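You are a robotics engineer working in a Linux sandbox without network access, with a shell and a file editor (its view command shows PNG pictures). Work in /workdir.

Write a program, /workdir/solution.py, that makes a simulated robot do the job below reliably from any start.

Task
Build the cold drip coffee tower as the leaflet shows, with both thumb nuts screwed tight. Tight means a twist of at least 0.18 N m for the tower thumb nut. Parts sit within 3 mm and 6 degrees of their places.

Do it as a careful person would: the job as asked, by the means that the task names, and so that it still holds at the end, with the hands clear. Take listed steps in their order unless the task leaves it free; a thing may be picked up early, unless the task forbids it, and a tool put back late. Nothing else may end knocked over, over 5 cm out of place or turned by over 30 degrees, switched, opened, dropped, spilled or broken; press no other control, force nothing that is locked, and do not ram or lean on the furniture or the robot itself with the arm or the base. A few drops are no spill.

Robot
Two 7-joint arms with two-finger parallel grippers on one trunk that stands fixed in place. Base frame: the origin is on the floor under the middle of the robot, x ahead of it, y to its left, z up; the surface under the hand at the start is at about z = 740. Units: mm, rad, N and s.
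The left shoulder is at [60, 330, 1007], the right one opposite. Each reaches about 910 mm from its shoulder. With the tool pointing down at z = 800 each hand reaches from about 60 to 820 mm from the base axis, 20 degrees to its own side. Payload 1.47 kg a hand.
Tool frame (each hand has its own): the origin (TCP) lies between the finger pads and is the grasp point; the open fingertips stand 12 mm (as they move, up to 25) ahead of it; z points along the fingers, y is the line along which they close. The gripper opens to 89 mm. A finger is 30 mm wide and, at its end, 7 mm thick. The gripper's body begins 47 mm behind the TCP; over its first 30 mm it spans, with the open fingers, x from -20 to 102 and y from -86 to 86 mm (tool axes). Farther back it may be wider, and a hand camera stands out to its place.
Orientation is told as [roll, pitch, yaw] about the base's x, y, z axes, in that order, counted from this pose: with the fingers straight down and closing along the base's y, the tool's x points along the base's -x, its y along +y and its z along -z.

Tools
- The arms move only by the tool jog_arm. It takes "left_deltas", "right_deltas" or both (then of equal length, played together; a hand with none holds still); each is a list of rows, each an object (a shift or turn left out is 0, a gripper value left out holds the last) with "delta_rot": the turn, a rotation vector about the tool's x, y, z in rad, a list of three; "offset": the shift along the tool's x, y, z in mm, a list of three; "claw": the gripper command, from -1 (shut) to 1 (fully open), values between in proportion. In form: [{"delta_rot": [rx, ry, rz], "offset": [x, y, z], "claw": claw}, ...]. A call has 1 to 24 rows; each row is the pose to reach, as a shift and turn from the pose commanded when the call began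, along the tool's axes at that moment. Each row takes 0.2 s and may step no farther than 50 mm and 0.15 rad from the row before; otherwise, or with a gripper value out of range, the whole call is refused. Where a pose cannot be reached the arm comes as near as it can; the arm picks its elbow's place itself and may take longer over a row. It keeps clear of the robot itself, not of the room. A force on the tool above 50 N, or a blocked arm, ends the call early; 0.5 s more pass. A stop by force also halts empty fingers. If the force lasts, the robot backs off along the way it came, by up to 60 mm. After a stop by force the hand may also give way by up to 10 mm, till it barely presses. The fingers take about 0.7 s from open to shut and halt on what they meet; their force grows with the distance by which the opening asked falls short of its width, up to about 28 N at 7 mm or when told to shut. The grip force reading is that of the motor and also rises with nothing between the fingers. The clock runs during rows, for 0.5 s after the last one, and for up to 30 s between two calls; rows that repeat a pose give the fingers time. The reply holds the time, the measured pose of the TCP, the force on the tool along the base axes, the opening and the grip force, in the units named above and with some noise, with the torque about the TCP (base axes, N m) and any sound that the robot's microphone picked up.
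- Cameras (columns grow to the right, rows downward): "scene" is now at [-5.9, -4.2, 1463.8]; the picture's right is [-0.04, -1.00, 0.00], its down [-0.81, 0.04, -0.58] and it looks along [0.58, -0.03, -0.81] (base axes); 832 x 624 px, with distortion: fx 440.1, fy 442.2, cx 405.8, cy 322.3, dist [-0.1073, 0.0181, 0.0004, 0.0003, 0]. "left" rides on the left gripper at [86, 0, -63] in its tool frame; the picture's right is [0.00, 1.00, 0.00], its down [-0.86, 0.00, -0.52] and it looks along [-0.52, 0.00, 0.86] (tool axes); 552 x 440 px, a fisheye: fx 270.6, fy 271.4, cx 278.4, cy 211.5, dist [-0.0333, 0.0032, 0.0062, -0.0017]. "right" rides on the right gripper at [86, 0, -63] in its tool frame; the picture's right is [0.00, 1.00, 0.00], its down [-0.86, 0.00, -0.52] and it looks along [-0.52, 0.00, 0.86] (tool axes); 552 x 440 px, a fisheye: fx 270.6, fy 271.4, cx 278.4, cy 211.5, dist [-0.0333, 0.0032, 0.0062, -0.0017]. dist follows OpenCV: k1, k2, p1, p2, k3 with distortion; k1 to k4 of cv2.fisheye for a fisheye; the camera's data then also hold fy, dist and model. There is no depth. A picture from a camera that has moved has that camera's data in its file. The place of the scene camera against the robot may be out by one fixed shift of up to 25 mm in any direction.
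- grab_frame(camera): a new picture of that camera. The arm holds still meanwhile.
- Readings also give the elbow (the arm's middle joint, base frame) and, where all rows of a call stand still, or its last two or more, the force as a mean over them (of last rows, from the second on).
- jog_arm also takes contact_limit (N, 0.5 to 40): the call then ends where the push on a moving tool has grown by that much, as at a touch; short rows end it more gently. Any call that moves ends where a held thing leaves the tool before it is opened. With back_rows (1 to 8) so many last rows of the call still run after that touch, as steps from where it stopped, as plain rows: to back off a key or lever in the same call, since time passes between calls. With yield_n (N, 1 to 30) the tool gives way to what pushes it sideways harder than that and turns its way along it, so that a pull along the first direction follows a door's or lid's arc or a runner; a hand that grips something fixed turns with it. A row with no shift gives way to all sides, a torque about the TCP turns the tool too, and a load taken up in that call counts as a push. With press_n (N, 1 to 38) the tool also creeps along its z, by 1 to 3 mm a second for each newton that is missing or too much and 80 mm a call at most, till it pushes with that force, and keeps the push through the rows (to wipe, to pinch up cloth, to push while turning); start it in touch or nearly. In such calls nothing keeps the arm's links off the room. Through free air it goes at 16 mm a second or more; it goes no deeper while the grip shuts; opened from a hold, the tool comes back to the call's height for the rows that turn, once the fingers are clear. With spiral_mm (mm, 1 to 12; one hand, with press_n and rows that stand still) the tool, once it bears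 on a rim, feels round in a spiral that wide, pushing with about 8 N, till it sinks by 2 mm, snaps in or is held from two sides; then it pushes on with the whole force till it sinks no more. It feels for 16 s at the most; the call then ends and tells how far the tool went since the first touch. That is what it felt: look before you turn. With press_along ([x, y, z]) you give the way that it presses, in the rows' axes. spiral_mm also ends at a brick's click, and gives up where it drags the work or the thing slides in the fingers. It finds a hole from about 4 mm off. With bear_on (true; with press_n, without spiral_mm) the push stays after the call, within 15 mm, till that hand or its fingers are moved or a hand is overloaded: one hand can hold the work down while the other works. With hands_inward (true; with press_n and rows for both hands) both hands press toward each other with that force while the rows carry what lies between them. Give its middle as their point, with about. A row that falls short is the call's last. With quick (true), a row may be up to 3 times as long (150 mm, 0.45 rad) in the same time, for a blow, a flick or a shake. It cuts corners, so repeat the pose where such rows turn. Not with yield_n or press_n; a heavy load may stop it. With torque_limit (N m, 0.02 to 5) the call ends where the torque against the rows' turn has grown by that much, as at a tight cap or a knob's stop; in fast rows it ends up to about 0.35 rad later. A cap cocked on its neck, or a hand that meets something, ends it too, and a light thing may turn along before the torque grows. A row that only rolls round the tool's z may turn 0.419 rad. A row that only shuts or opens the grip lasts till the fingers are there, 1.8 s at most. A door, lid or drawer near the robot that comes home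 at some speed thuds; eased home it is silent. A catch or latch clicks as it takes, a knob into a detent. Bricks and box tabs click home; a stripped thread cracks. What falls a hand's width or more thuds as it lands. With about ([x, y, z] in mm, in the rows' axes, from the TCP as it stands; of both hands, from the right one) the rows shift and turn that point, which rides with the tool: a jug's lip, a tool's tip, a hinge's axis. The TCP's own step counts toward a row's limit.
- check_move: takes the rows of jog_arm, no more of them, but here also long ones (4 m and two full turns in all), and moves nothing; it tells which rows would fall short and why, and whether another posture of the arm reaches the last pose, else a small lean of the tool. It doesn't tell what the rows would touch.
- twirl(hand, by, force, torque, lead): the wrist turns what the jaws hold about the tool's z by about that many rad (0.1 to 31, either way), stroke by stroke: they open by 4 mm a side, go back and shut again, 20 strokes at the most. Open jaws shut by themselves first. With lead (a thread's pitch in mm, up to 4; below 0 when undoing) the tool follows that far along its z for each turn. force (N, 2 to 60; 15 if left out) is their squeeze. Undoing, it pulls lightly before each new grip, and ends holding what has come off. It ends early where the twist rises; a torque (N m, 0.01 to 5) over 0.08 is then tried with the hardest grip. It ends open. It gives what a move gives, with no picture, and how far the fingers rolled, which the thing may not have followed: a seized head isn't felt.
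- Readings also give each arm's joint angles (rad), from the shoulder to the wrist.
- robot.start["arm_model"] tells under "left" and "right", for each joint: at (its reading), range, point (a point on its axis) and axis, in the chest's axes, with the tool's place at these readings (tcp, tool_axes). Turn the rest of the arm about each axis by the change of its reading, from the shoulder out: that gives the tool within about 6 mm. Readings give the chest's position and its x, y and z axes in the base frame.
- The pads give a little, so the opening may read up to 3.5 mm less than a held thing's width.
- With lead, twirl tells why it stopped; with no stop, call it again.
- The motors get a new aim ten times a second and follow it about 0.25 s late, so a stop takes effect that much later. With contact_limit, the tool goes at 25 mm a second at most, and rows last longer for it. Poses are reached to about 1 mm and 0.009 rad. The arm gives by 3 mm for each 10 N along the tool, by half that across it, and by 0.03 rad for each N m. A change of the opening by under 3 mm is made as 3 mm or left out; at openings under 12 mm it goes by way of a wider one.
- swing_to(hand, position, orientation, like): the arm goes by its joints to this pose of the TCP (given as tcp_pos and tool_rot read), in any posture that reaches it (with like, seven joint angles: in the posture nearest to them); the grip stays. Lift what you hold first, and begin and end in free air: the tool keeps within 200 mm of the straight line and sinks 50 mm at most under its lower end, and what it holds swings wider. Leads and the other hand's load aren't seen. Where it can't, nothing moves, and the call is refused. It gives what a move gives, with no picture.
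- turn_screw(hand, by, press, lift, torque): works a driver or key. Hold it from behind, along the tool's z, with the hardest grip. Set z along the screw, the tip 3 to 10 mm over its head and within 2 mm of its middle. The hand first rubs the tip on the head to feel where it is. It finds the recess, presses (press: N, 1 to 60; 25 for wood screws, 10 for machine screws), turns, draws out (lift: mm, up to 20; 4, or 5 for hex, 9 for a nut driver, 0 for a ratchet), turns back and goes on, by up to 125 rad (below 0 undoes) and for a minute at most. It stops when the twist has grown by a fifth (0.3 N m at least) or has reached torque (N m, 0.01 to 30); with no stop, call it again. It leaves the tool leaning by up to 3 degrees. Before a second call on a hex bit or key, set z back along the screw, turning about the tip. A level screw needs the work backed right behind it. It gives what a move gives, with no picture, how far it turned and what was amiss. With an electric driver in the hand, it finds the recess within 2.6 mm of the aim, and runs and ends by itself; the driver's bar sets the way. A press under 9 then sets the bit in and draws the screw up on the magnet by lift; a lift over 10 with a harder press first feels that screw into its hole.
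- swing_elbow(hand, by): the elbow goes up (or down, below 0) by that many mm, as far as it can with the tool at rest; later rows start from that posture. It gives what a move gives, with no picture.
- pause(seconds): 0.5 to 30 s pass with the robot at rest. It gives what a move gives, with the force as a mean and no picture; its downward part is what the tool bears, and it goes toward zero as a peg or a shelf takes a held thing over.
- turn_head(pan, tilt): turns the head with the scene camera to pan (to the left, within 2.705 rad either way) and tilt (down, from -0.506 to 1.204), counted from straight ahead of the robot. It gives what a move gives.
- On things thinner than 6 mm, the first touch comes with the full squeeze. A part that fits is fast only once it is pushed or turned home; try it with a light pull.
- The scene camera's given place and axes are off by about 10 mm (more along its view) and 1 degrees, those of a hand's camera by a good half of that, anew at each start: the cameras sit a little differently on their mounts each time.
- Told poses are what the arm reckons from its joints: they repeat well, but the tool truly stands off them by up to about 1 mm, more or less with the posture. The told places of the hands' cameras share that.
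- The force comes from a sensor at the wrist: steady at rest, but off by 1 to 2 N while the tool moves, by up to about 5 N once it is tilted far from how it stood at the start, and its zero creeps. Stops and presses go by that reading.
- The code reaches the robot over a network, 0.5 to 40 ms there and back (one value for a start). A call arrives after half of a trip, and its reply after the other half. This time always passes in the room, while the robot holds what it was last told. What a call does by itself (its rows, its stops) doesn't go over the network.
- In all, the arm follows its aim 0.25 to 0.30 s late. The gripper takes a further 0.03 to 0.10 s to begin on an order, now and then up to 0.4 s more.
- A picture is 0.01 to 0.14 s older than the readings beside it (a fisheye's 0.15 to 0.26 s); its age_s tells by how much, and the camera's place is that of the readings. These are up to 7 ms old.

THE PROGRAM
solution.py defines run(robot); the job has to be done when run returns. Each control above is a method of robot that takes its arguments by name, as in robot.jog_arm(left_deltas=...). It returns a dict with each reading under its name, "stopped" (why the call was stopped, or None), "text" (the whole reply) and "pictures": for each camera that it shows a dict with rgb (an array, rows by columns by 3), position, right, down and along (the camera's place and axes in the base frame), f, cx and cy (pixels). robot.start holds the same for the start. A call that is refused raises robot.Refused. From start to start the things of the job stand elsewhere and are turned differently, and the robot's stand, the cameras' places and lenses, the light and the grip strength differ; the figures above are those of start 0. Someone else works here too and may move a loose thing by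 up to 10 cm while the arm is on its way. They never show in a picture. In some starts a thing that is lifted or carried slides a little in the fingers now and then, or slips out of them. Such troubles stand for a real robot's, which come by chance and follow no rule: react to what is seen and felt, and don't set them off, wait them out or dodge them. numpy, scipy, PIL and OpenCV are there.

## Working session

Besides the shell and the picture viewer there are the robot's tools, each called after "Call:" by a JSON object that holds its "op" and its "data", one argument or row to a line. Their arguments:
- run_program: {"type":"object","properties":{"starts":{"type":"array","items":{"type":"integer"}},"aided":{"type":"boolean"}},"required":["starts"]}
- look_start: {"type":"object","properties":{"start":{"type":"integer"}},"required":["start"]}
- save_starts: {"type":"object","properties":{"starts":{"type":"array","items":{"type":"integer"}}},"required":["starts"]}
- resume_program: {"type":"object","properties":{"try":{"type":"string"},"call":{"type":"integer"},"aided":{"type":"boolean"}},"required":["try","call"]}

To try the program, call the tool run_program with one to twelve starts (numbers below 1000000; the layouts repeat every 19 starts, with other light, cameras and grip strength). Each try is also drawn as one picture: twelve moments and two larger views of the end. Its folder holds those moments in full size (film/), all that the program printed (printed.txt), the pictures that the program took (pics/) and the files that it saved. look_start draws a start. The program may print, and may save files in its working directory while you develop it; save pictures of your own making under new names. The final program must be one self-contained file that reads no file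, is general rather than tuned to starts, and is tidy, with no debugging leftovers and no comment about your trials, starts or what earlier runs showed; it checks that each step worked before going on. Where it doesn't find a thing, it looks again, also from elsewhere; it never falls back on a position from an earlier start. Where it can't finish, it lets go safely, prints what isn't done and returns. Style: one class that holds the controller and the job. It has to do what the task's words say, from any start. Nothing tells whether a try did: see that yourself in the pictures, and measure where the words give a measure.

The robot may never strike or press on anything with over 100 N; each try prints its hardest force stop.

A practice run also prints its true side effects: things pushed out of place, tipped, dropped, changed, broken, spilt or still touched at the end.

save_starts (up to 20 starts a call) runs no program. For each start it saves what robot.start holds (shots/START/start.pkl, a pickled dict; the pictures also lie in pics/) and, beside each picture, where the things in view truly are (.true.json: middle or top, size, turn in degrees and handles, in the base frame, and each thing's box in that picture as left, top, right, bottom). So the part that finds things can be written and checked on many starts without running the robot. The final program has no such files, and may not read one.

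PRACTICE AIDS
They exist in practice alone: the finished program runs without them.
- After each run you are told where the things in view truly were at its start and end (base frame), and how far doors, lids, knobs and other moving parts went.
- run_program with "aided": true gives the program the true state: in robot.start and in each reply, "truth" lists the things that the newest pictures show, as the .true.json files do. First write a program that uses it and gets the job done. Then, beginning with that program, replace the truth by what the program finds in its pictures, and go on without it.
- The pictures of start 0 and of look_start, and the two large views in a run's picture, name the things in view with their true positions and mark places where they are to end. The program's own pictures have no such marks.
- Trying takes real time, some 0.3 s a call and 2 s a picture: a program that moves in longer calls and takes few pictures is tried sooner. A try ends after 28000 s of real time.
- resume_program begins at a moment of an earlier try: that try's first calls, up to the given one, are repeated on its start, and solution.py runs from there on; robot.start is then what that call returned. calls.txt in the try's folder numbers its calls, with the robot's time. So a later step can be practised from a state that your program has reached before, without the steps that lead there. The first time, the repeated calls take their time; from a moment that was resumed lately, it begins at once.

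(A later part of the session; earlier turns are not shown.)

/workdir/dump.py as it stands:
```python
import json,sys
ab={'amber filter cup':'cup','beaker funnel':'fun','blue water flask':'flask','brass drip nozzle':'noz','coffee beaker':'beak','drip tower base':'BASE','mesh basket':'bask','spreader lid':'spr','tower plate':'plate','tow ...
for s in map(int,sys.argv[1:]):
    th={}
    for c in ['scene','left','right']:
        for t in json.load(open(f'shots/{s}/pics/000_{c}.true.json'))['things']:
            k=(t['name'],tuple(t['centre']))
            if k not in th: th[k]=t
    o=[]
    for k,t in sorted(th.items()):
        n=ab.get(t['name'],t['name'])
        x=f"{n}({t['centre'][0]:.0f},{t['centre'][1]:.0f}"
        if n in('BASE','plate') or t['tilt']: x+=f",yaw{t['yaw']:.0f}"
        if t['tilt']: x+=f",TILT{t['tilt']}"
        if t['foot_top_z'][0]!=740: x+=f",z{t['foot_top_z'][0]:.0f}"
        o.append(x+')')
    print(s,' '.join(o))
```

View /tmp/m1.png

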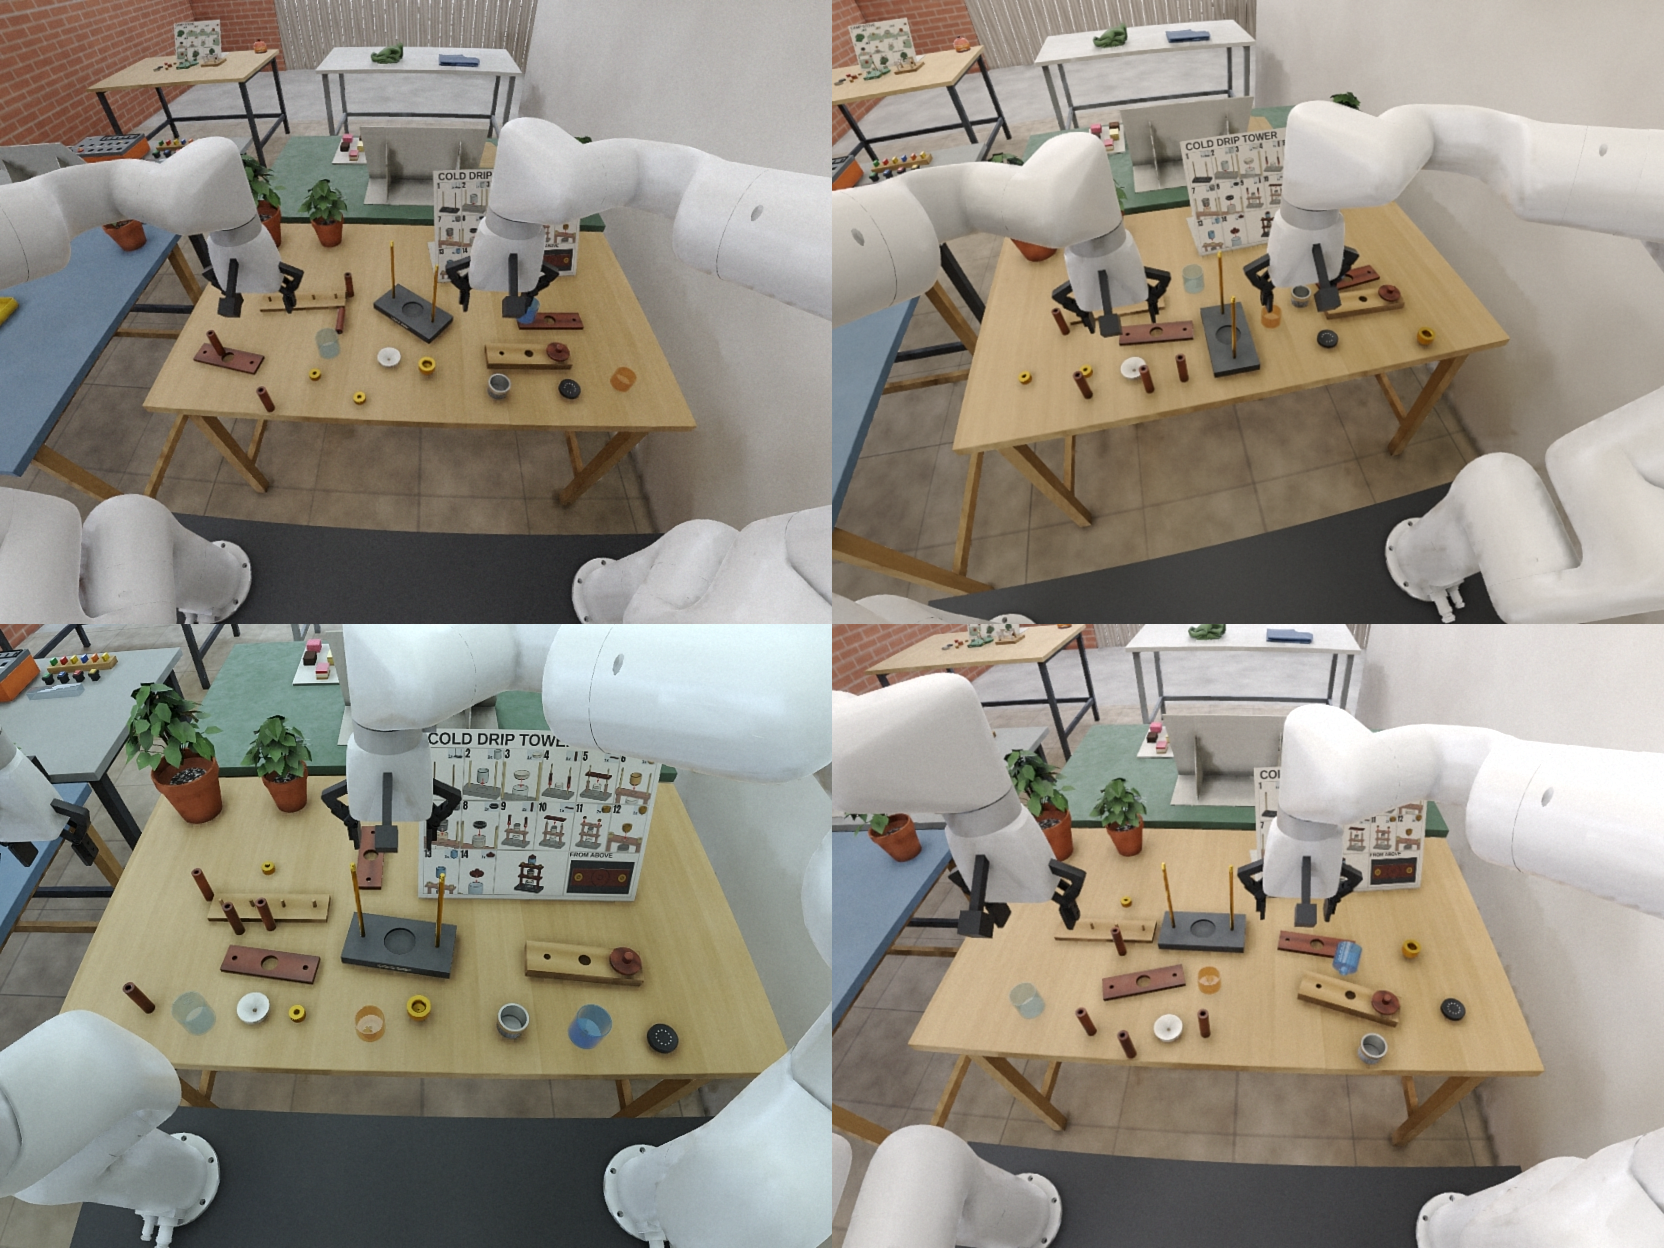

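View /tmp/m2.png

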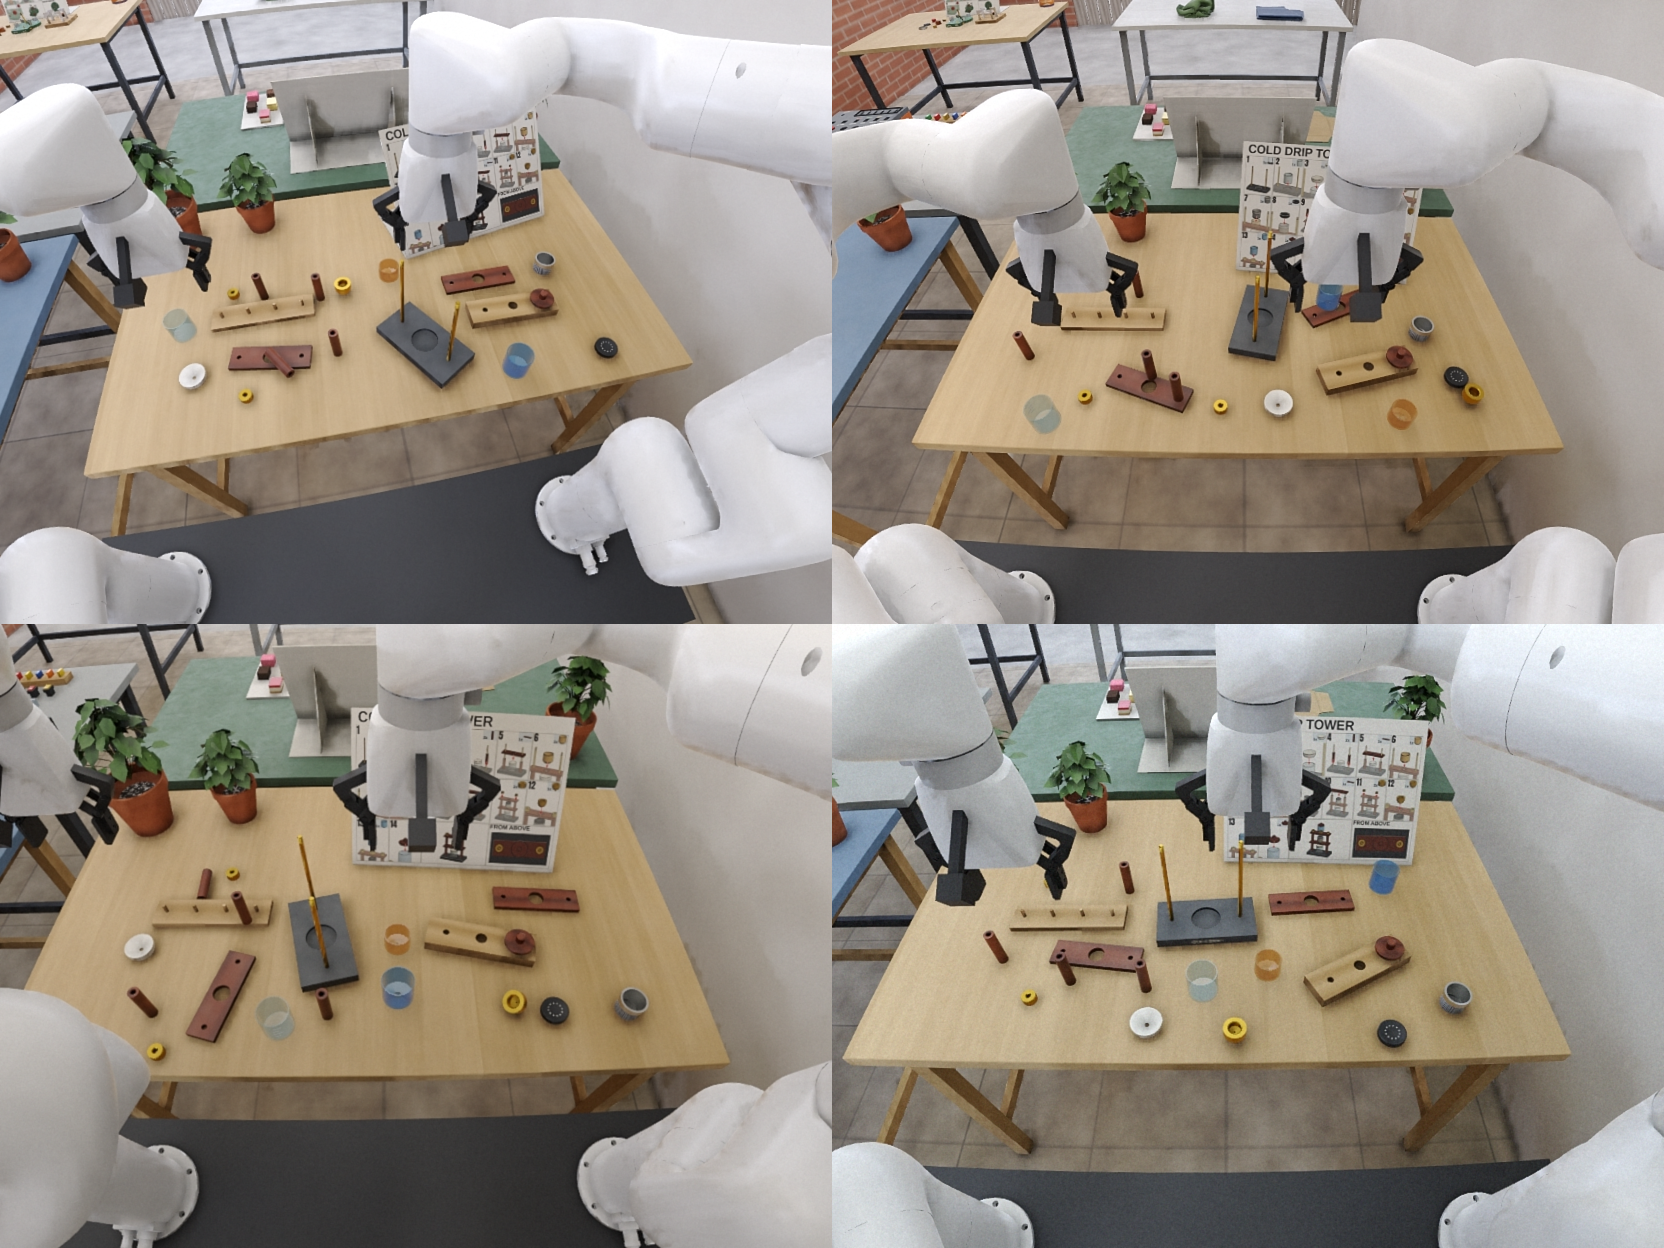

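View /tmp/m3.png

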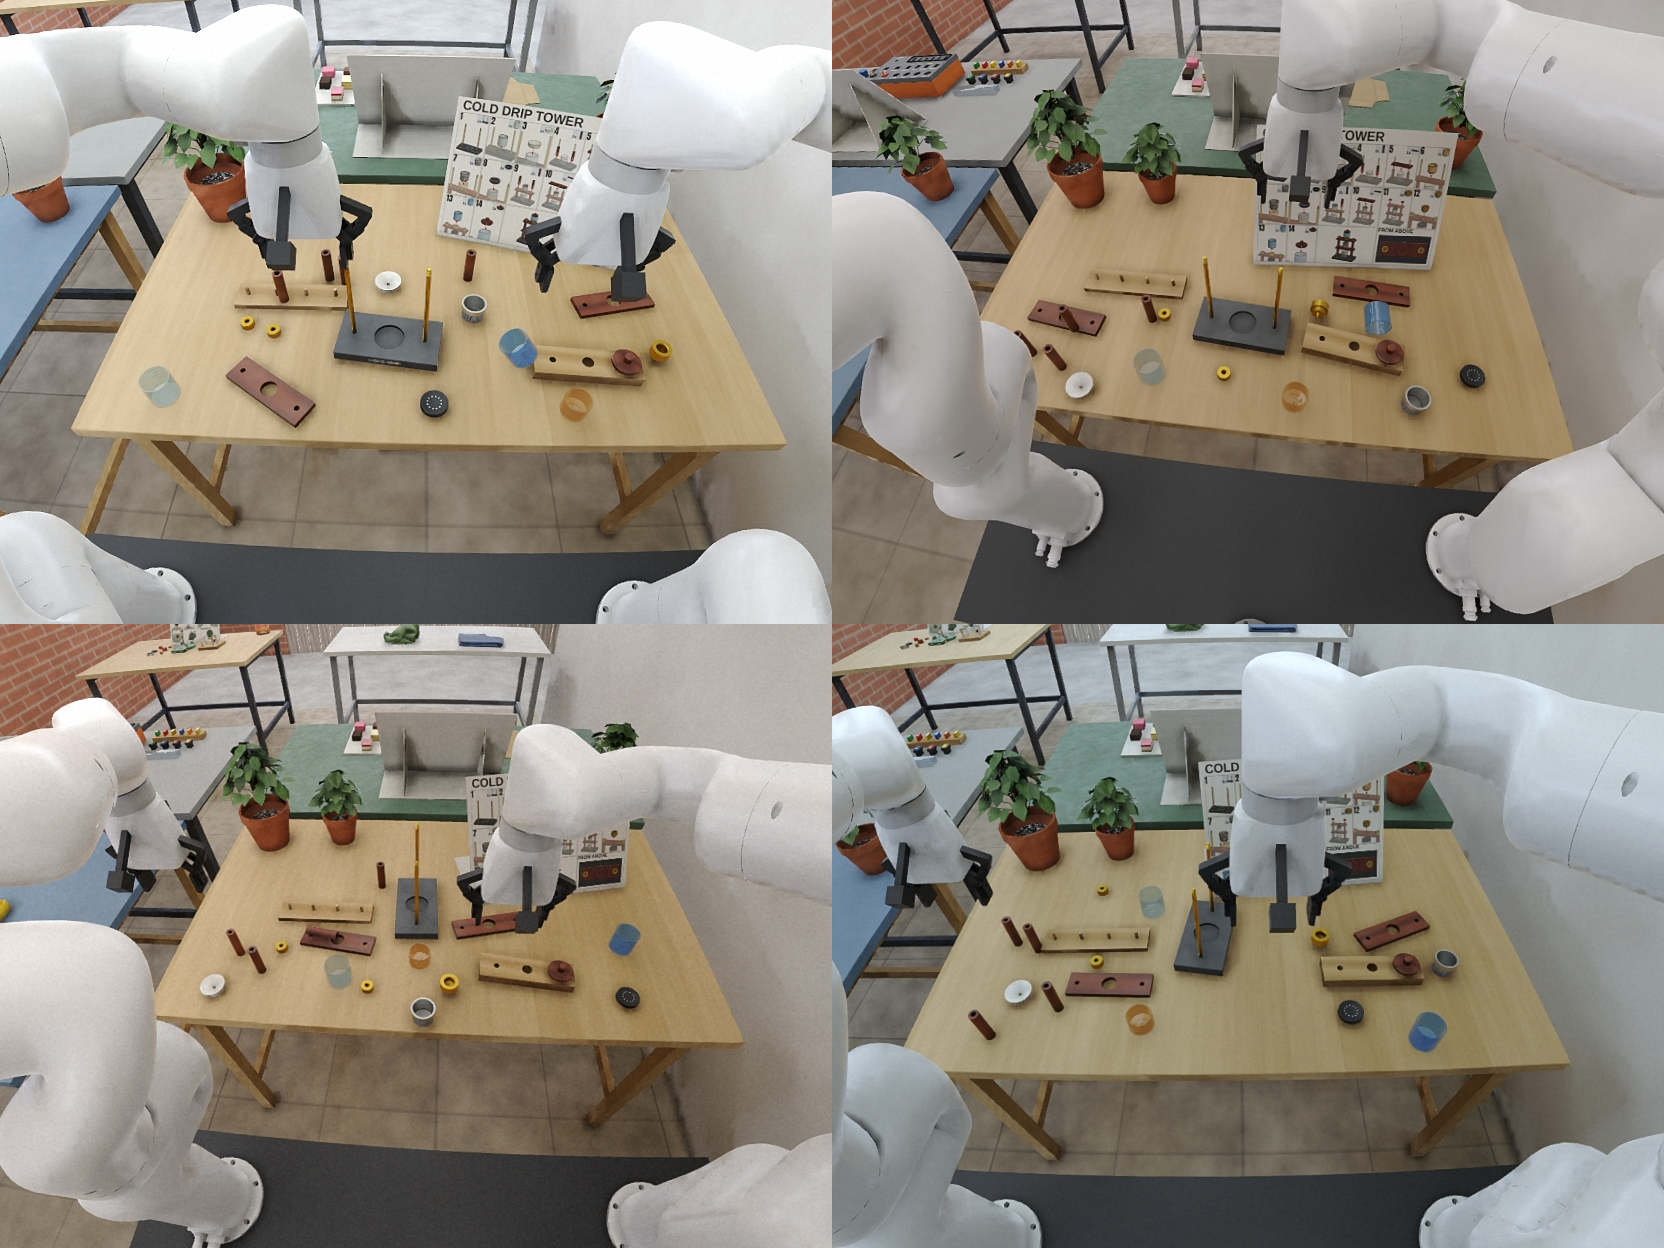

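```bash
cd /workdir; cat > lib0.py <<'E'
import numpy as np, cv2, pickle
from scipy.spatial.transform import Rotation as Rot
R0=np.diag([-1.,1,-1])
def rpy2R(r): return Rot.from_euler('xyz',r).as_matrix()@R0
def R2rpy(R): return Rot.from_matrix(R@R0).as_euler('xyz')
class X:
    def __init__(s,robot):
        s.r=robot; s.last=robot.start
        s.P={h:np.array(s.last[h+'_tcp_pos'],float) for h in('left','right')}
        s.R={h:rpy2R(s.last[h+'_tool_rot']) for h in('left','right')}
    def sync(s,h):
        s.P[h]=np.array(s.last[h+'_tcp_pos'],float); s.R[h]=rpy2R(s.last[h+'_tool_rot'])
    def move(s,h,p=None,rpy=None,claw=None,step=45,hold=0,**kw):
        p=s.P[h] if p is None else np.array(p,float); R=s.R[h] if rpy is None else rpy2R(rpy)
        while True:
            d=s.R[h].T@(p-s.P[h]); rv=Rot.from_matrix(s.R[h].T@R).as_rotvec()
            n=max(1,int(np.ceil(max(np.linalg.norm(d)/step,np.linalg.norm(rv)/0.14))))
            m=min(n,24-hold)
            rows=[dict(offset=list(map(float,d*(i+1)/n)),delta_rot=list(map(float,rv*(i+1)/n))) for i in range(m)]
            rows+= [dict(rows[-1]) for _ in range(hold)]
            if claw is not None: rows[0]['claw']=claw
            s.last=s.r.jog_arm(**{h+'_deltas':rows},**kw)
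            s.P[h]=s.P[h]+s.R[h]@d*m/n; s.R[h]=s.R[h]@Rot.from_rotvec(rv*m/n).as_matrix()
            if s.last['stopped']:
                print('STOP',s.last['stopped']); s.sync(h); break
            if m==n: break
        return s.last
    def show(s,h):
        print(h,{k[len(h)+1:]:v for k,v in s.last.items() if k.startswith(h)}, s.last['t'])
E
cat > e1.py <<'E'
def run(robot):
    x=X(robot)
    x.move('right',[560,-300,1000],[0,-0.5,0])
    print(x.last['text']); print(list(x.last['pictures']))
    robot.grab_frame(camera='right')
    for y in (-180,-300,-420):
      for z in (1000,900):
        x.move('right',[700,y,z],[0,-0.7,0]); x.show('right')
        r=robot.grab_frame(camera='right')
    print(r['text'])
    print(robot.check_move(right_deltas=[dict(offset=[-500,0,0])])['text'])
E
cat lib0.py e1.py > solution.py
```

```text
(no output)
```

Call:
{"op": "run_program", "data": {
  "starts": [0],
  "aided": true
}}

```text
start 0: the program ran to its end; ended at 10 s after 15 calls; force stops 0; side effects: none; picture: runs/002_start0/film.png
truly, at the start (base frame, mm): drip tower base middle [509.0, -47.0, 842.0], turned -96.0 degrees; coffee beaker middle [523.0, 457.0, 767.0], turned 58.0 degrees; beaker funnel middle [371.0, 109.0, 747.0], turned 177.0 degrees; amber filter cup middle [351.0, -115.0, 761.0], turned -4.0 degrees; mesh basket middle [400.0, -218.0, 758.0], turned 19.0 degrees; spreader lid middle [419.0, -505.0, 748.0], turned 18.0 degrees; brass drip nozzle middle [564.0, -383.0, 756.0], turned -107.0 degrees; blue water flask middle [398.0, -326.0, 771.0], turned 105.0 degrees; wooden flask lid middle [482.0, -361.0, 775.0], turned -90.0 degrees; tower post middle [443.0, 124.0, 777.0], turned -5.0 degrees; tower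 post middle [307.0, 191.0, 777.0], turned -175.0 degrees; tower post middle [692.0, 254.0, 777.0], turned 36.0 degrees; tower post middle [432.0, 235.0, 787.0], turned 7.0 degrees; tower plate middle [437.0, 270.0, 745.0], turned -94.0 degrees; tower plate middle [658.0, -241.0, 745.0], turned -81.0 degrees; tower thumb nut middle [661.0, 111.0, 747.0], turned -5.0 degrees
truly, at the end (base frame, mm): drip tower base middle [509.0, -47.0, 842.0], turned -96.0 degrees; coffee beaker middle [523.0, 457.0, 767.0], turned 58.0 degrees; beaker funnel middle [371.0, 109.0, 747.0], turned 177.0 degrees; amber filter cup middle [351.0, -115.0, 761.0], turned -4.0 degrees; mesh basket middle [400.0, -218.0, 758.0], turned 19.0 degrees; spreader lid middle [419.0, -505.0, 748.0], turned 18.0 degrees; brass drip nozzle middle [564.0, -383.0, 756.0], turned -107.0 degrees; blue water flask middle [398.0, -326.0, 771.0], turned 105.0 degrees; wooden flask lid middle [482.0, -361.0, 775.0], turned -90.0 degrees; tower post middle [443.0, 124.0, 777.0], turned -5.0 degrees; tower post middle [307.0, 191.0, 777.0], turned -175.0 degrees; tower post middle [692.0, 254.0, 777.0], turned 36.0 degrees; tower post middle [432.0, 235.0, 787.0], turned 7.0 degrees; tower plate middle [437.0, 270.0, 745.0], turned -94.0 degrees; tower plate middle [658.0, -241.0, 745.0], turned -81.0 degrees; tower thumb nut middle [661.0, 111.0, 747.0], turned -5.0 degrees
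hest position: [0.1, 0.0, 1006.9]
chest axes: [[1.0, -0.0001, -0.0001], [0.0001, 1.0, 0.0], [0.0001, 0.0, 1.0]]
head pan, tilt: [-0.044, 0.948]
[]
right {'tcp_pos': [700.3, -179.9, 1000.2], 'tool_rot': [-0.002, -0.7, 0.004], 'contact_force': [-0.1, 0.0, -0.3], 'wrist_torque': [-0.04, -0.05, 0.01], 'grip_width': 88.9, 'gripper_force': 0.1, 'joint angles': [2.47, -0.44, -2.101, 1.862, -1.096, 0.559, -2.131], 'elbow': [205.0, -387.0, 1260.9], "joints allow a turn about the tool's z of": [5.411, -1.047]} 3.4
right {'tcp_pos': [699.4, -179.5, 900.4], 'tool_rot': [-0.003, -0.703, 0.003], 'contact_force': [-0.4, -0.1, 0.8], 'wrist_torque': [-0.03, 0.02, 0.03], 'grip_width': 88.9, 'gripper_force': 0.1, 'joint angles': [2.635, -0.567, -2.325, 1.895, -1.44, 0.452, -1.826], 'elbow': [243.1, -388.1, 1234.9], "joints allow a turn about the tool's z of": [4.887, -1.222]} 4.7
right {'tcp_pos': [700.1, -300.3, 1000.3], 'tool_rot': [-0.002, -0.7, 0.002], 'contact_force': [-0.2, -0.2, -0.5], 'wrist_torque': [-0.03, -0.07, 0.02], 'grip_width': 88.9, 'gripper_force': 0.1, 'joint angles': [2.129, -0.412, -2.014, 1.963, -0.955, 0.41, -2.416], 'elbow': [173.2, -422.0, 1267.0], "joints allow a turn about the tool's z of": [5.934, -0.698]} 6.2
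right {'tcp_pos': [700.2, -299.8, 899.5], 'tool_rot': [-0.003, -0.702, 0.004], 'contact_force': [0.4, 0.0, -0.1], 'wrist_torque': [-0.06, 0.03, 0.0], 'grip_width': 88.9, 'gripper_force': 0.1, 'joint angles': [2.386, -0.529, -2.346, 1.972, -1.379, 0.264, -2.04], 'elbow': [216.1, -426.0, 1241.9], "joints allow a turn about the tool's z of": [4.538, -1.047]} 7.5
right {'tcp_pos': [700.1, -420.8, 1000.3], 'tool_rot': [-0.002, -0.7, 0.002], 'contact_force': [0.1, -0.4, -0.2], 'wrist_torque': [-0.01, 0.0, 0.04], 'grip_width': 88.9, 'gripper_force': 0.0, 'joint angles': [1.864, -0.529, -1.923, 1.944, -0.88, 0.398, -2.712], 'elbow': [153.9, -472.1, 1251.0], "joints allow a turn about the tool's z of": [6.283, -0.524]} 9.0
right {'tcp_pos': [700.3, -419.3, 900.6], 'tool_rot': [-0.002, -0.703, 0.005], 'contact_force': [-0.2, -0.1, 0.4], 'wrist_torque': [-0.02, 0.0, 0.04], 'grip_width': 88.9, 'gripper_force': 0.2, 'joint angles': [2.126, -0.592, -2.295, 1.969, -1.189, 0.18, -2.436], 'elbow': [194.7, -473.0, 1231.0], "joints allow a turn about the tool's z of": [6.283, -0.698]} 10.3
taken
right hand would fall short: row 1 (row 1: joint 7 at its end (1 is at the shoulder); short by 252.0 mm and 0.0 rad; no clear posture reaches the last pose from here)
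```

```bash
cd /workdir; ls runs/002_start0 runs/002_start0/pics; head -30 runs/002_start0/printed.txt; cat runs/002_start0/calls.txt | cut -c1-200; python3 -c "
import cv2,glob,numpy as np
f=sorted(glob.glob('runs/002_start0/pics/*right.png'));print(f)
ims=[cv2.rotate(cv2.imread(x),cv2.ROTATE_180) for x in f[-6:]]
cv2.imwrite('/tmp/a.png',np.vstack([np.hstack(ims[0::2]),np.hstack(ims[1::2])]))"
```

```text
runs/002_start0:
calls.txt
film
film.png
pics
printed.txt
solution.py

runs/002_start0/pics:
000_left.json
000_left.png
000_right.json
000_right.png
000_scene.json
000_scene.png
002_right.json
002_right.png
004_right.json
004_right.png
006_right.json
006_right.png
009_right.json
009_right.png
011_right.json
011_right.png
013_right.json
013_right.png
015_right.json
015_right.png
t: 1.6
left_tcp_pos: [426.9, 179.5, 1033.0]
left_tool_rot: [0.002, -0.002, -0.002]
left_contact_force: [0.3, 0.2, -0.2]
left_wrist_torque: [-0.02, 0.05, 0.0]
left_grip_width: 88.9
left_gripper_force: 0.1
left_joint angles: [0.686, -0.291, -0.258, 2.14, -0.079, 1.283, -2.684]
left_elbow: [40.9, 363.0, 1302.1]
right_tcp_pos: [560.7, -299.7, 1000.0]
right_tool_rot: [-0.003, -0.494, 0.002]
right_contact_force: [0.2, 0.5, -0.3]
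right_wrist_torque: [-0.08, -0.01, -0.03]
right_grip_width: 88.9
right_gripper_force: 0.0
right_joint angles: [1.307, -0.536, -1.129, 2.304, -0.869, 0.728, -2.459]
right_elbow: [71.9, -467.9, 1270.2]
right joints allow a turn about the tool's z of: [6.109, -0.698]
chest position: [0.1, 0.0, 1006.9]
chest axes: [[1.0, -0.0001, -0.0001], [0.0001, 1.0, 0.0], [0.0001, 0.0, 1.0]]
head pan, tilt: [-0.044, 0.948]
[]
right {'tcp_pos': [700.3, -179.9, 1000.2], 'tool_rot': [-0.002, -0.7, 0.004], 'contact_force': [-0.1, 0.0, -0.3], 'wrist_torque': [-0.04, -0.05, 0.01], 'grip_width': 88.9, 'gripper_force': 0.1, 'joint angles': [2.47, -0.44, -2.101, 1.862, -1.096, 0.559, -2.131], 'elbow': [205.0, -387.0, 1260.9], "joints allow a turn about the tool's z of": [5.411, -1.047]} 3.4
right {'tcp_pos': [699.4, -179.5, 900.4], 'tool_rot': [-0.003, -0.703, 0.003], 'contact_force': [-0.4, -0.1, 0.8], 'wrist_torque': [-0.03, 0.02, 0.03], 'grip_width': 88.9, 'gripper_force': 0.1, 'joint angles': [2.635, -0.567, -2.325, 1.895, -1.44, 0.452, -1.826], 'elbow': [243.1, -388.1, 1234.9], "joints allow a turn about the tool's z of": [4.887, -1.222]} 4.7
right {'tcp_pos': [700.1, -300.3, 1000.3], 'tool_rot': [-0.002, -0.7, 0.002], 'contact_force': [-0.2, -0.2, -0.5], 'wrist_torque': [-0.03, -0.07, 0.02], 'grip_width': 88.9, 'gripper_force': 0.1, 'joint angles': [2.129, -0.412, -2.014, 1.963, -0.955, 0.41, -2.416], 'elbow': [173.2, -422.0, 1267.0], "joints allow a turn about the tool's z of": [5.934, -0.698]} 6.2
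right {'tcp_pos': [700.2, -299.8, 899.5], 'tool_rot': [-0.003, -0.702, 0.004], 'contact_force': [0.4, 0.0, -0.1], 'wrist_torque': [-0.06, 0.03, 0.0], 'grip_width': 88.9, 'gripper_force': 0.1, 'joint angles': [2.386, -0.529, -2.346, 1.972, -1.379, 0.264, -2.04], 'elbow': [216.1, -426.0, 1241.9], "joints allow a turn about the tool's z of": [4.538, -1.047]} 7.5
right {'tcp_pos': [700.1, -420.8, 1000.3], 'tool_rot': [-0.002, -0.7, 0.002], 'contact_force': [0.1, -0.4, -0.2], 'wrist_torque': [-0.01, 0.0, 0.04], 'grip_width': 88.9, 'gripper_force': 0.0, 'joint angles': [1.864, -0.529, -1.923, 1.944, -0.88, 0.398, -2.712], 'elbow': [153.9, -472.1, 1251.0], "joints allow a turn about the tool's z of": [6.283, -0.524]} 9.0
right {'tcp_pos': [700.3, -419.3, 900.6], 'tool_rot': [-0.002, -0.703, 0.005], 'contact_force': [-0.2, -0.1, 0.4], 'wrist_torque': [-0.02, 0.0, 0.04], 'grip_width': 88.9, 'gripper_force': 0.2, 'joint angles': [2.126, -0.592, -2.295, 1.969, -1.189, 0.18, -2.436], 'elbow': [194.7, -473.0, 1231.0], "joints allow a turn about the tool's z of": [6.283, -0.698]} 10.3
taken
right hand would fall short: row 1 (row 1: joint 7 at its end (1 is at the shoulder); short by 252.0 mm and 0.0 rad; no clear posture reaches the last pose from here)
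1 1.6 s jog_arm
2 1.7 s grab_frame
3 3.4 s jog_arm
4 3.5 s grab_frame
5 4.7 s jog_arm
6 4.7 s grab_frame
7 6.2 s jog_arm
8 6.3 s grab_frame
9 7.5 s jog_arm
10 7.5 s grab_frame
11 9.0 s jog_arm
12 9.1 s grab_frame
13 10.3 s jog_arm
14 10.3 s grab_frame
15 10.4 s check_move
['runs/002_start0/pics/000_right.png', 'runs/002_start0/pics/002_right.png', 'runs/002_start0/pics/004_right.png', 'runs/002_start0/pics/006_right.png', 'runs/002_start0/pics/009_right.png', 'runs/002_start0/pics/011_right.png', 'runs/002_start0/pics/013_right.png', 'runs/002_start0/pics/015_right.png']
```

View /tmp/a.png

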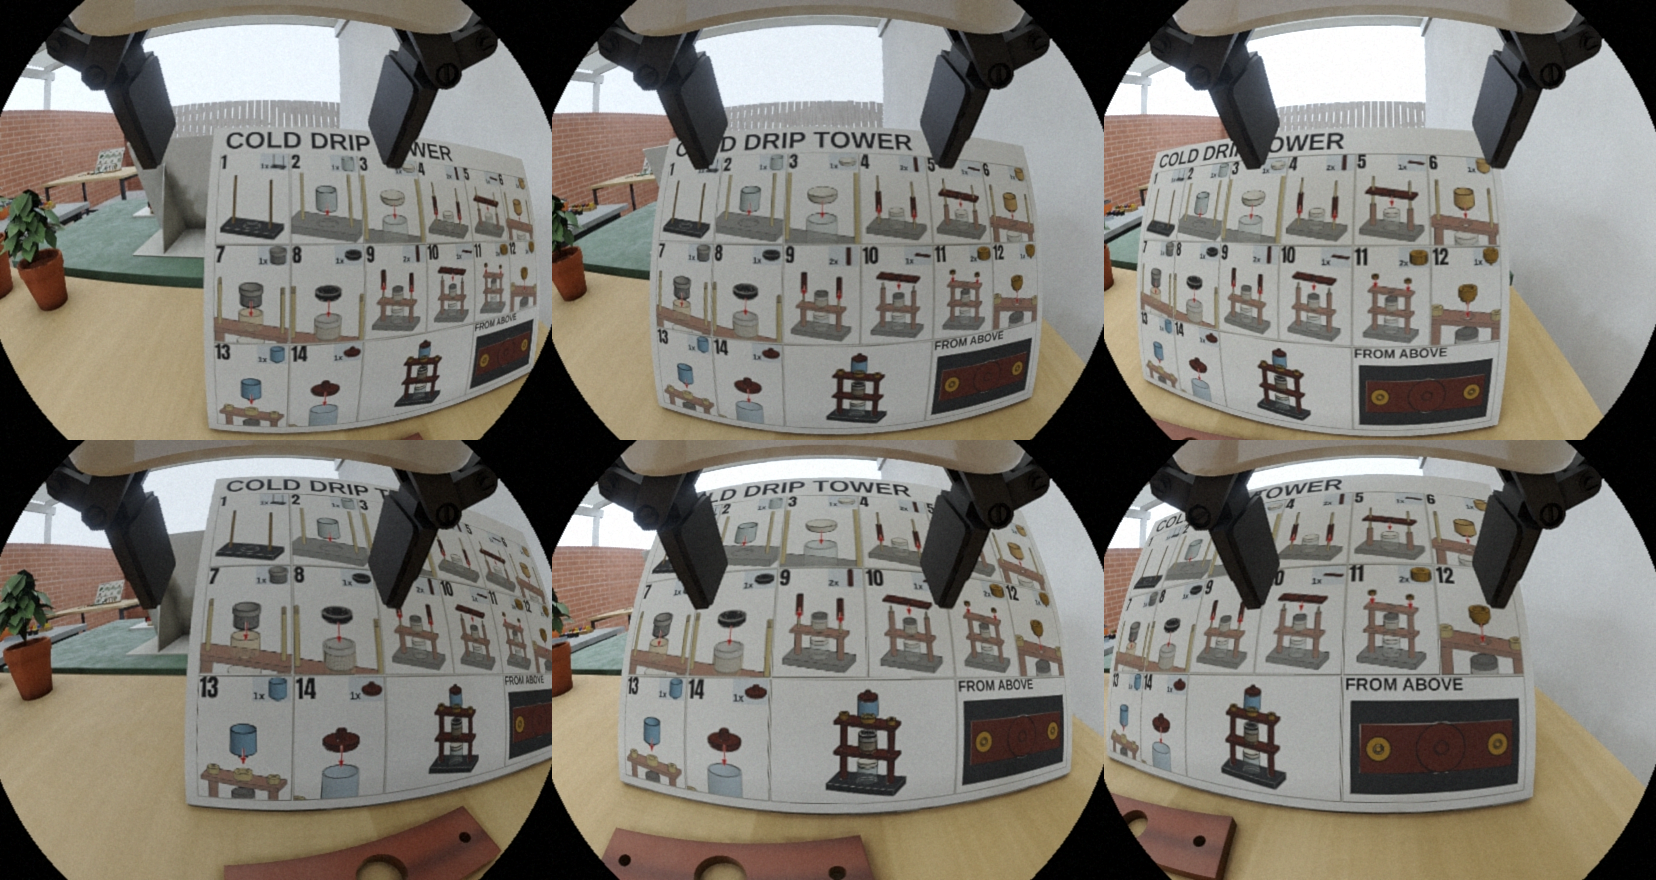

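```bash
cd /workdir
cat > e1.py <<'E'
def run(robot):
    x=X(robot)
    T={}
    print(robot.start['truth'])
    # side views with the camera low, looking forward
    def view(h,p,pitch,dist,name,yaw=0):
        R=rpy2R([0,pitch,yaw]); c=np.array([86,0,-63.]); a=R@np.array([-0.52,0,0.855])
        a2=R@np.array([-0.30,0,0.954])
        tcp=np.array(p)-a2*dist-R@c
        x.move(h,[x.P[h][0],x.P[h][1],max(900,x.P[h][2])]); x.move(h,[tcp[0],tcp[1],max(900,tcp[2])],[0,pitch,yaw]); x.move(h,tcp)
        r=robot.grab_frame(camera=h); print(name,tcp.round(),x.last[h+'_tcp_pos'],x.last[h+'_joint angles'])
    for n,p in [('basket',[400,-218,760]),('flask',[398,-326,780]),('spr',[419,-505,750]),('lid',[482,-361,775]),('noz',[564,-383,756]),('cup',[351,-115,761])]:
        view('right',p,0.25,135,n)
        view('right',p,-0.45,150,n)
    x.move('right',[400,-400,1000],[0,0,0])
    for n,p in [('fun',[371,109,747]),('post',[443,124,800]),('nut',[661,111,750]),('beak',[523,457,770])]:
        view('left',p,0.25,135,n)
        view('left',p,-0.45,150,n)
E
cat lib0.py e1.py > solution.py
```

```text
(no output)
```

Call:
{"op": "run_program", "data": {
  "starts": [0],
  "aided": true
}}

```text
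start 0: the program ran to its end; ended at 82 s after 81 calls; force stops 0; side effects: none; picture: runs/003_start0/film.png
truly, at the start (base frame, mm): drip tower base middle [509.0, -47.0, 842.0], turned -96.0 degrees; coffee beaker middle [523.0, 457.0, 767.0], turned 58.0 degrees; beaker funnel middle [371.0, 109.0, 747.0], turned 177.0 degrees; amber filter cup middle [351.0, -115.0, 761.0], turned -4.0 degrees; mesh basket middle [400.0, -218.0, 758.0], turned 19.0 degrees; spreader lid middle [419.0, -505.0, 748.0], turned 18.0 degrees; brass drip nozzle middle [564.0, -383.0, 756.0], turned -107.0 degrees; blue water flask middle [398.0, -326.0, 771.0], turned 105.0 degrees; wooden flask lid middle [482.0, -361.0, 775.0], turned -90.0 degrees; tower post middle [443.0, 124.0, 777.0], turned -5.0 degrees; tower post middle [307.0, 191.0, 777.0], turned -175.0 degrees; tower post middle [692.0, 254.0, 777.0], turned 36.0 degrees; tower post middle [432.0, 235.0, 787.0], turned 7.0 degrees; tower plate middle [437.0, 270.0, 745.0], turned -94.0 degrees; tower plate middle [658.0, -241.0, 745.0], turned -81.0 degrees; tower thumb nut middle [661.0, 111.0, 747.0], turned -5.0 degrees
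truly, at the end (base frame, mm): drip tower base middle [509.0, -47.0, 842.0], turned -96.0 degrees; coffee beaker middle [523.0, 457.0, 767.0], turned 58.0 degrees; beaker funnel middle [371.0, 109.0, 747.0], turned 177.0 degrees; amber filter cup middle [351.0, -115.0, 761.0], turned -4.0 degrees; mesh basket middle [400.0, -218.0, 758.0], turned 19.0 degrees; spreader lid middle [419.0, -505.0, 748.0], turned 18.0 degrees; brass drip nozzle middle [564.0, -383.0, 756.0], turned -107.0 degrees; blue water flask middle [398.0, -326.0, 771.0], turned 105.0 degrees; wooden flask lid middle [482.0, -361.0, 775.0], turned -90.0 degrees; tower post middle [443.0, 124.0, 777.0], turned -5.0 degrees; tower post middle [307.0, 191.0, 777.0], turned -175.0 degrees; tower post middle [692.0, 254.0, 777.0], turned 36.0 degrees; tower post middle [432.0, 235.0, 787.0], turned 7.0 degrees; tower plate middle [437.0, 270.0, 745.0], turned -94.0 degrees; tower plate middle [658.0, -241.0, 745.0], turned -81.0 degrees; tower thumb nut middle [661.0, 111.0, 747.0], turned -5.0 degrees
35.0, 787.0], 'size': [20.0, 19.0, 75.0], 'yaw': 7.0, 'tilt': 0, 'foot_top_z': [750.0, 825.0]}, {'name': 'tower plate', 'centre': [437.0, 270.0, 745.0], 'size': [170.0, 52.0, 10.0], 'yaw': -94.0, 'tilt': 0, 'foot_top_z': [740.0, 750.0]}, {'name': 'tower plate', 'centre': [658.0, -241.0, 745.0], 'size': [170.0, 52.0, 10.0], 'yaw': -81.0, 'tilt': 0, 'foot_top_z': [740.0, 750.0]}, {'name': 'tower thumb nut', 'centre': [661.0, 111.0, 747.0], 'size': [26.0, 25.0, 14.0], 'yaw': -5.0, 'tilt': 0, 'foot_top_z': [740.0, 754.0]}]
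basket [ 460. -218.  812.] [460.3, -217.2, 812.2] [2.332, -0.504, -2.03, 2.178, -0.443, 1.031, -2.548]
basket [ 402. -218.  850.] [402.5, -217.9, 849.2] [0.955, -0.412, -0.747, 2.847, -1.203, 0.384, -1.859]
flask [ 458. -326.  832.] [457.9, -326.2, 832.4] [1.925, -0.49, -1.85, 2.22, -0.501, 1.105, -2.738]
flask [ 400. -326.  870.] [400.0, -325.8, 870.6] [0.757, -0.77, -0.958, 2.918, -1.236, 0.562, -2.285]
spr [ 479. -505.  802.] [479.2, -504.8, 802.2] [1.716, -0.864, -1.887, 1.988, -0.894, 1.316, -2.883]
spr [ 421. -505.  840.] [421.0, -504.8, 839.8] [0.799, -1.011, -1.522, 2.665, -1.429, 0.672, -2.766]
lid [ 542. -361.  827.] [542.0, -361.0, 827.5] [2.101, -0.859, -1.918, 1.841, -0.777, 1.356, -2.665]
lid [ 484. -361.  865.] [484.5, -361.4, 865.1] [1.173, -0.616, -1.382, 2.628, -1.297, 0.49, -2.309]
noz [ 624. -383.  808.] [624.2, -383.4, 808.5] [2.375, -1.005, -2.108, 1.435, -0.796, 1.44, -2.784]
noz [ 566. -383.  846.] [565.6, -382.1, 846.0] [1.696, -0.522, -1.89, 2.358, -1.199, 0.365, -2.402]
cup [ 411. -115.  813.] [411.4, -115.2, 813.2] [2.475, -0.555, -1.927, 2.217, -0.466, 1.002, -2.279]
cup [ 353. -115.  851.] [352.9, -115.3, 850.7] [1.393, -0.382, -0.723, 2.784, -1.15, 0.576, -1.504]
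fun [431. 109. 799.] [431.6, 108.9, 800.0] [0.682, 0.298, -0.202, 2.161, 0.218, 0.92, -2.815]
fun [373. 109. 837.] [372.5, 108.6, 836.4] [0.497, -0.183, 0.133, 2.763, -0.911, 0.3, -1.663]
post [503. 124. 852.] [502.9, 123.6, 852.4] [0.621, 0.379, -0.253, 1.871, 0.202, 1.147, -2.873]
post [445. 124. 890.] [444.3, 123.7, 890.1] [0.632, -0.182, -0.112, 2.608, -0.66, 0.393, -2.049]
nut [721. 111. 802.] [696.6, 113.1, 801.7] [0.297, 1.136, 0.031, 0.73, 0.028, 1.442, -2.838]
nut [663. 111. 840.] [636.2, 113.0, 835.2] [0.585, 0.447, -0.243, 2.058, -0.515, 0.183, -2.26]
beak [583. 457. 822.] [558.7, 458.7, 811.3] [-0.97, 0.663, 0.862, 1.826, -0.581, 1.117, -2.991]
beak [525. 457. 860.] [497.2, 459.1, 844.6] [-1.892, 0.405, 1.354, 2.571, -1.192, 0.093, -2.615]
```

```bash
cd /workdir; cat > mont.py <<'E'
import cv2,glob,numpy as np,sys
def mont(ims,cols,out):
    h=max(i.shape[0] for i in ims); w=max(i.shape[1] for i in ims)
    ims=[cv2.copyMakeBorder(i,0,h-i.shape[0],0,w-i.shape[1],cv2.BORDER_CONSTANT) for i in ims]
    while len(ims)%cols: ims.append(ims[0]*0)
    cv2.imwrite(out,np.vstack([np.hstack(ims[i:i+cols]) for i in range(0,len(ims),cols)]))
E
python3 -c "
from mont import *
f=sorted(glob.glob('runs/003_start0/pics/*.png'))[3:]
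ims=[cv2.resize(cv2.rotate(cv2.imread(x),cv2.ROTATE_180)[160:400,156:396],None,fx=1.6,fy=1.6,interpolation=cv2.INTER_CUBIC) for x in f]
mont(ims,4,'/tmp/a.png')"
```

```text
(no output)
```

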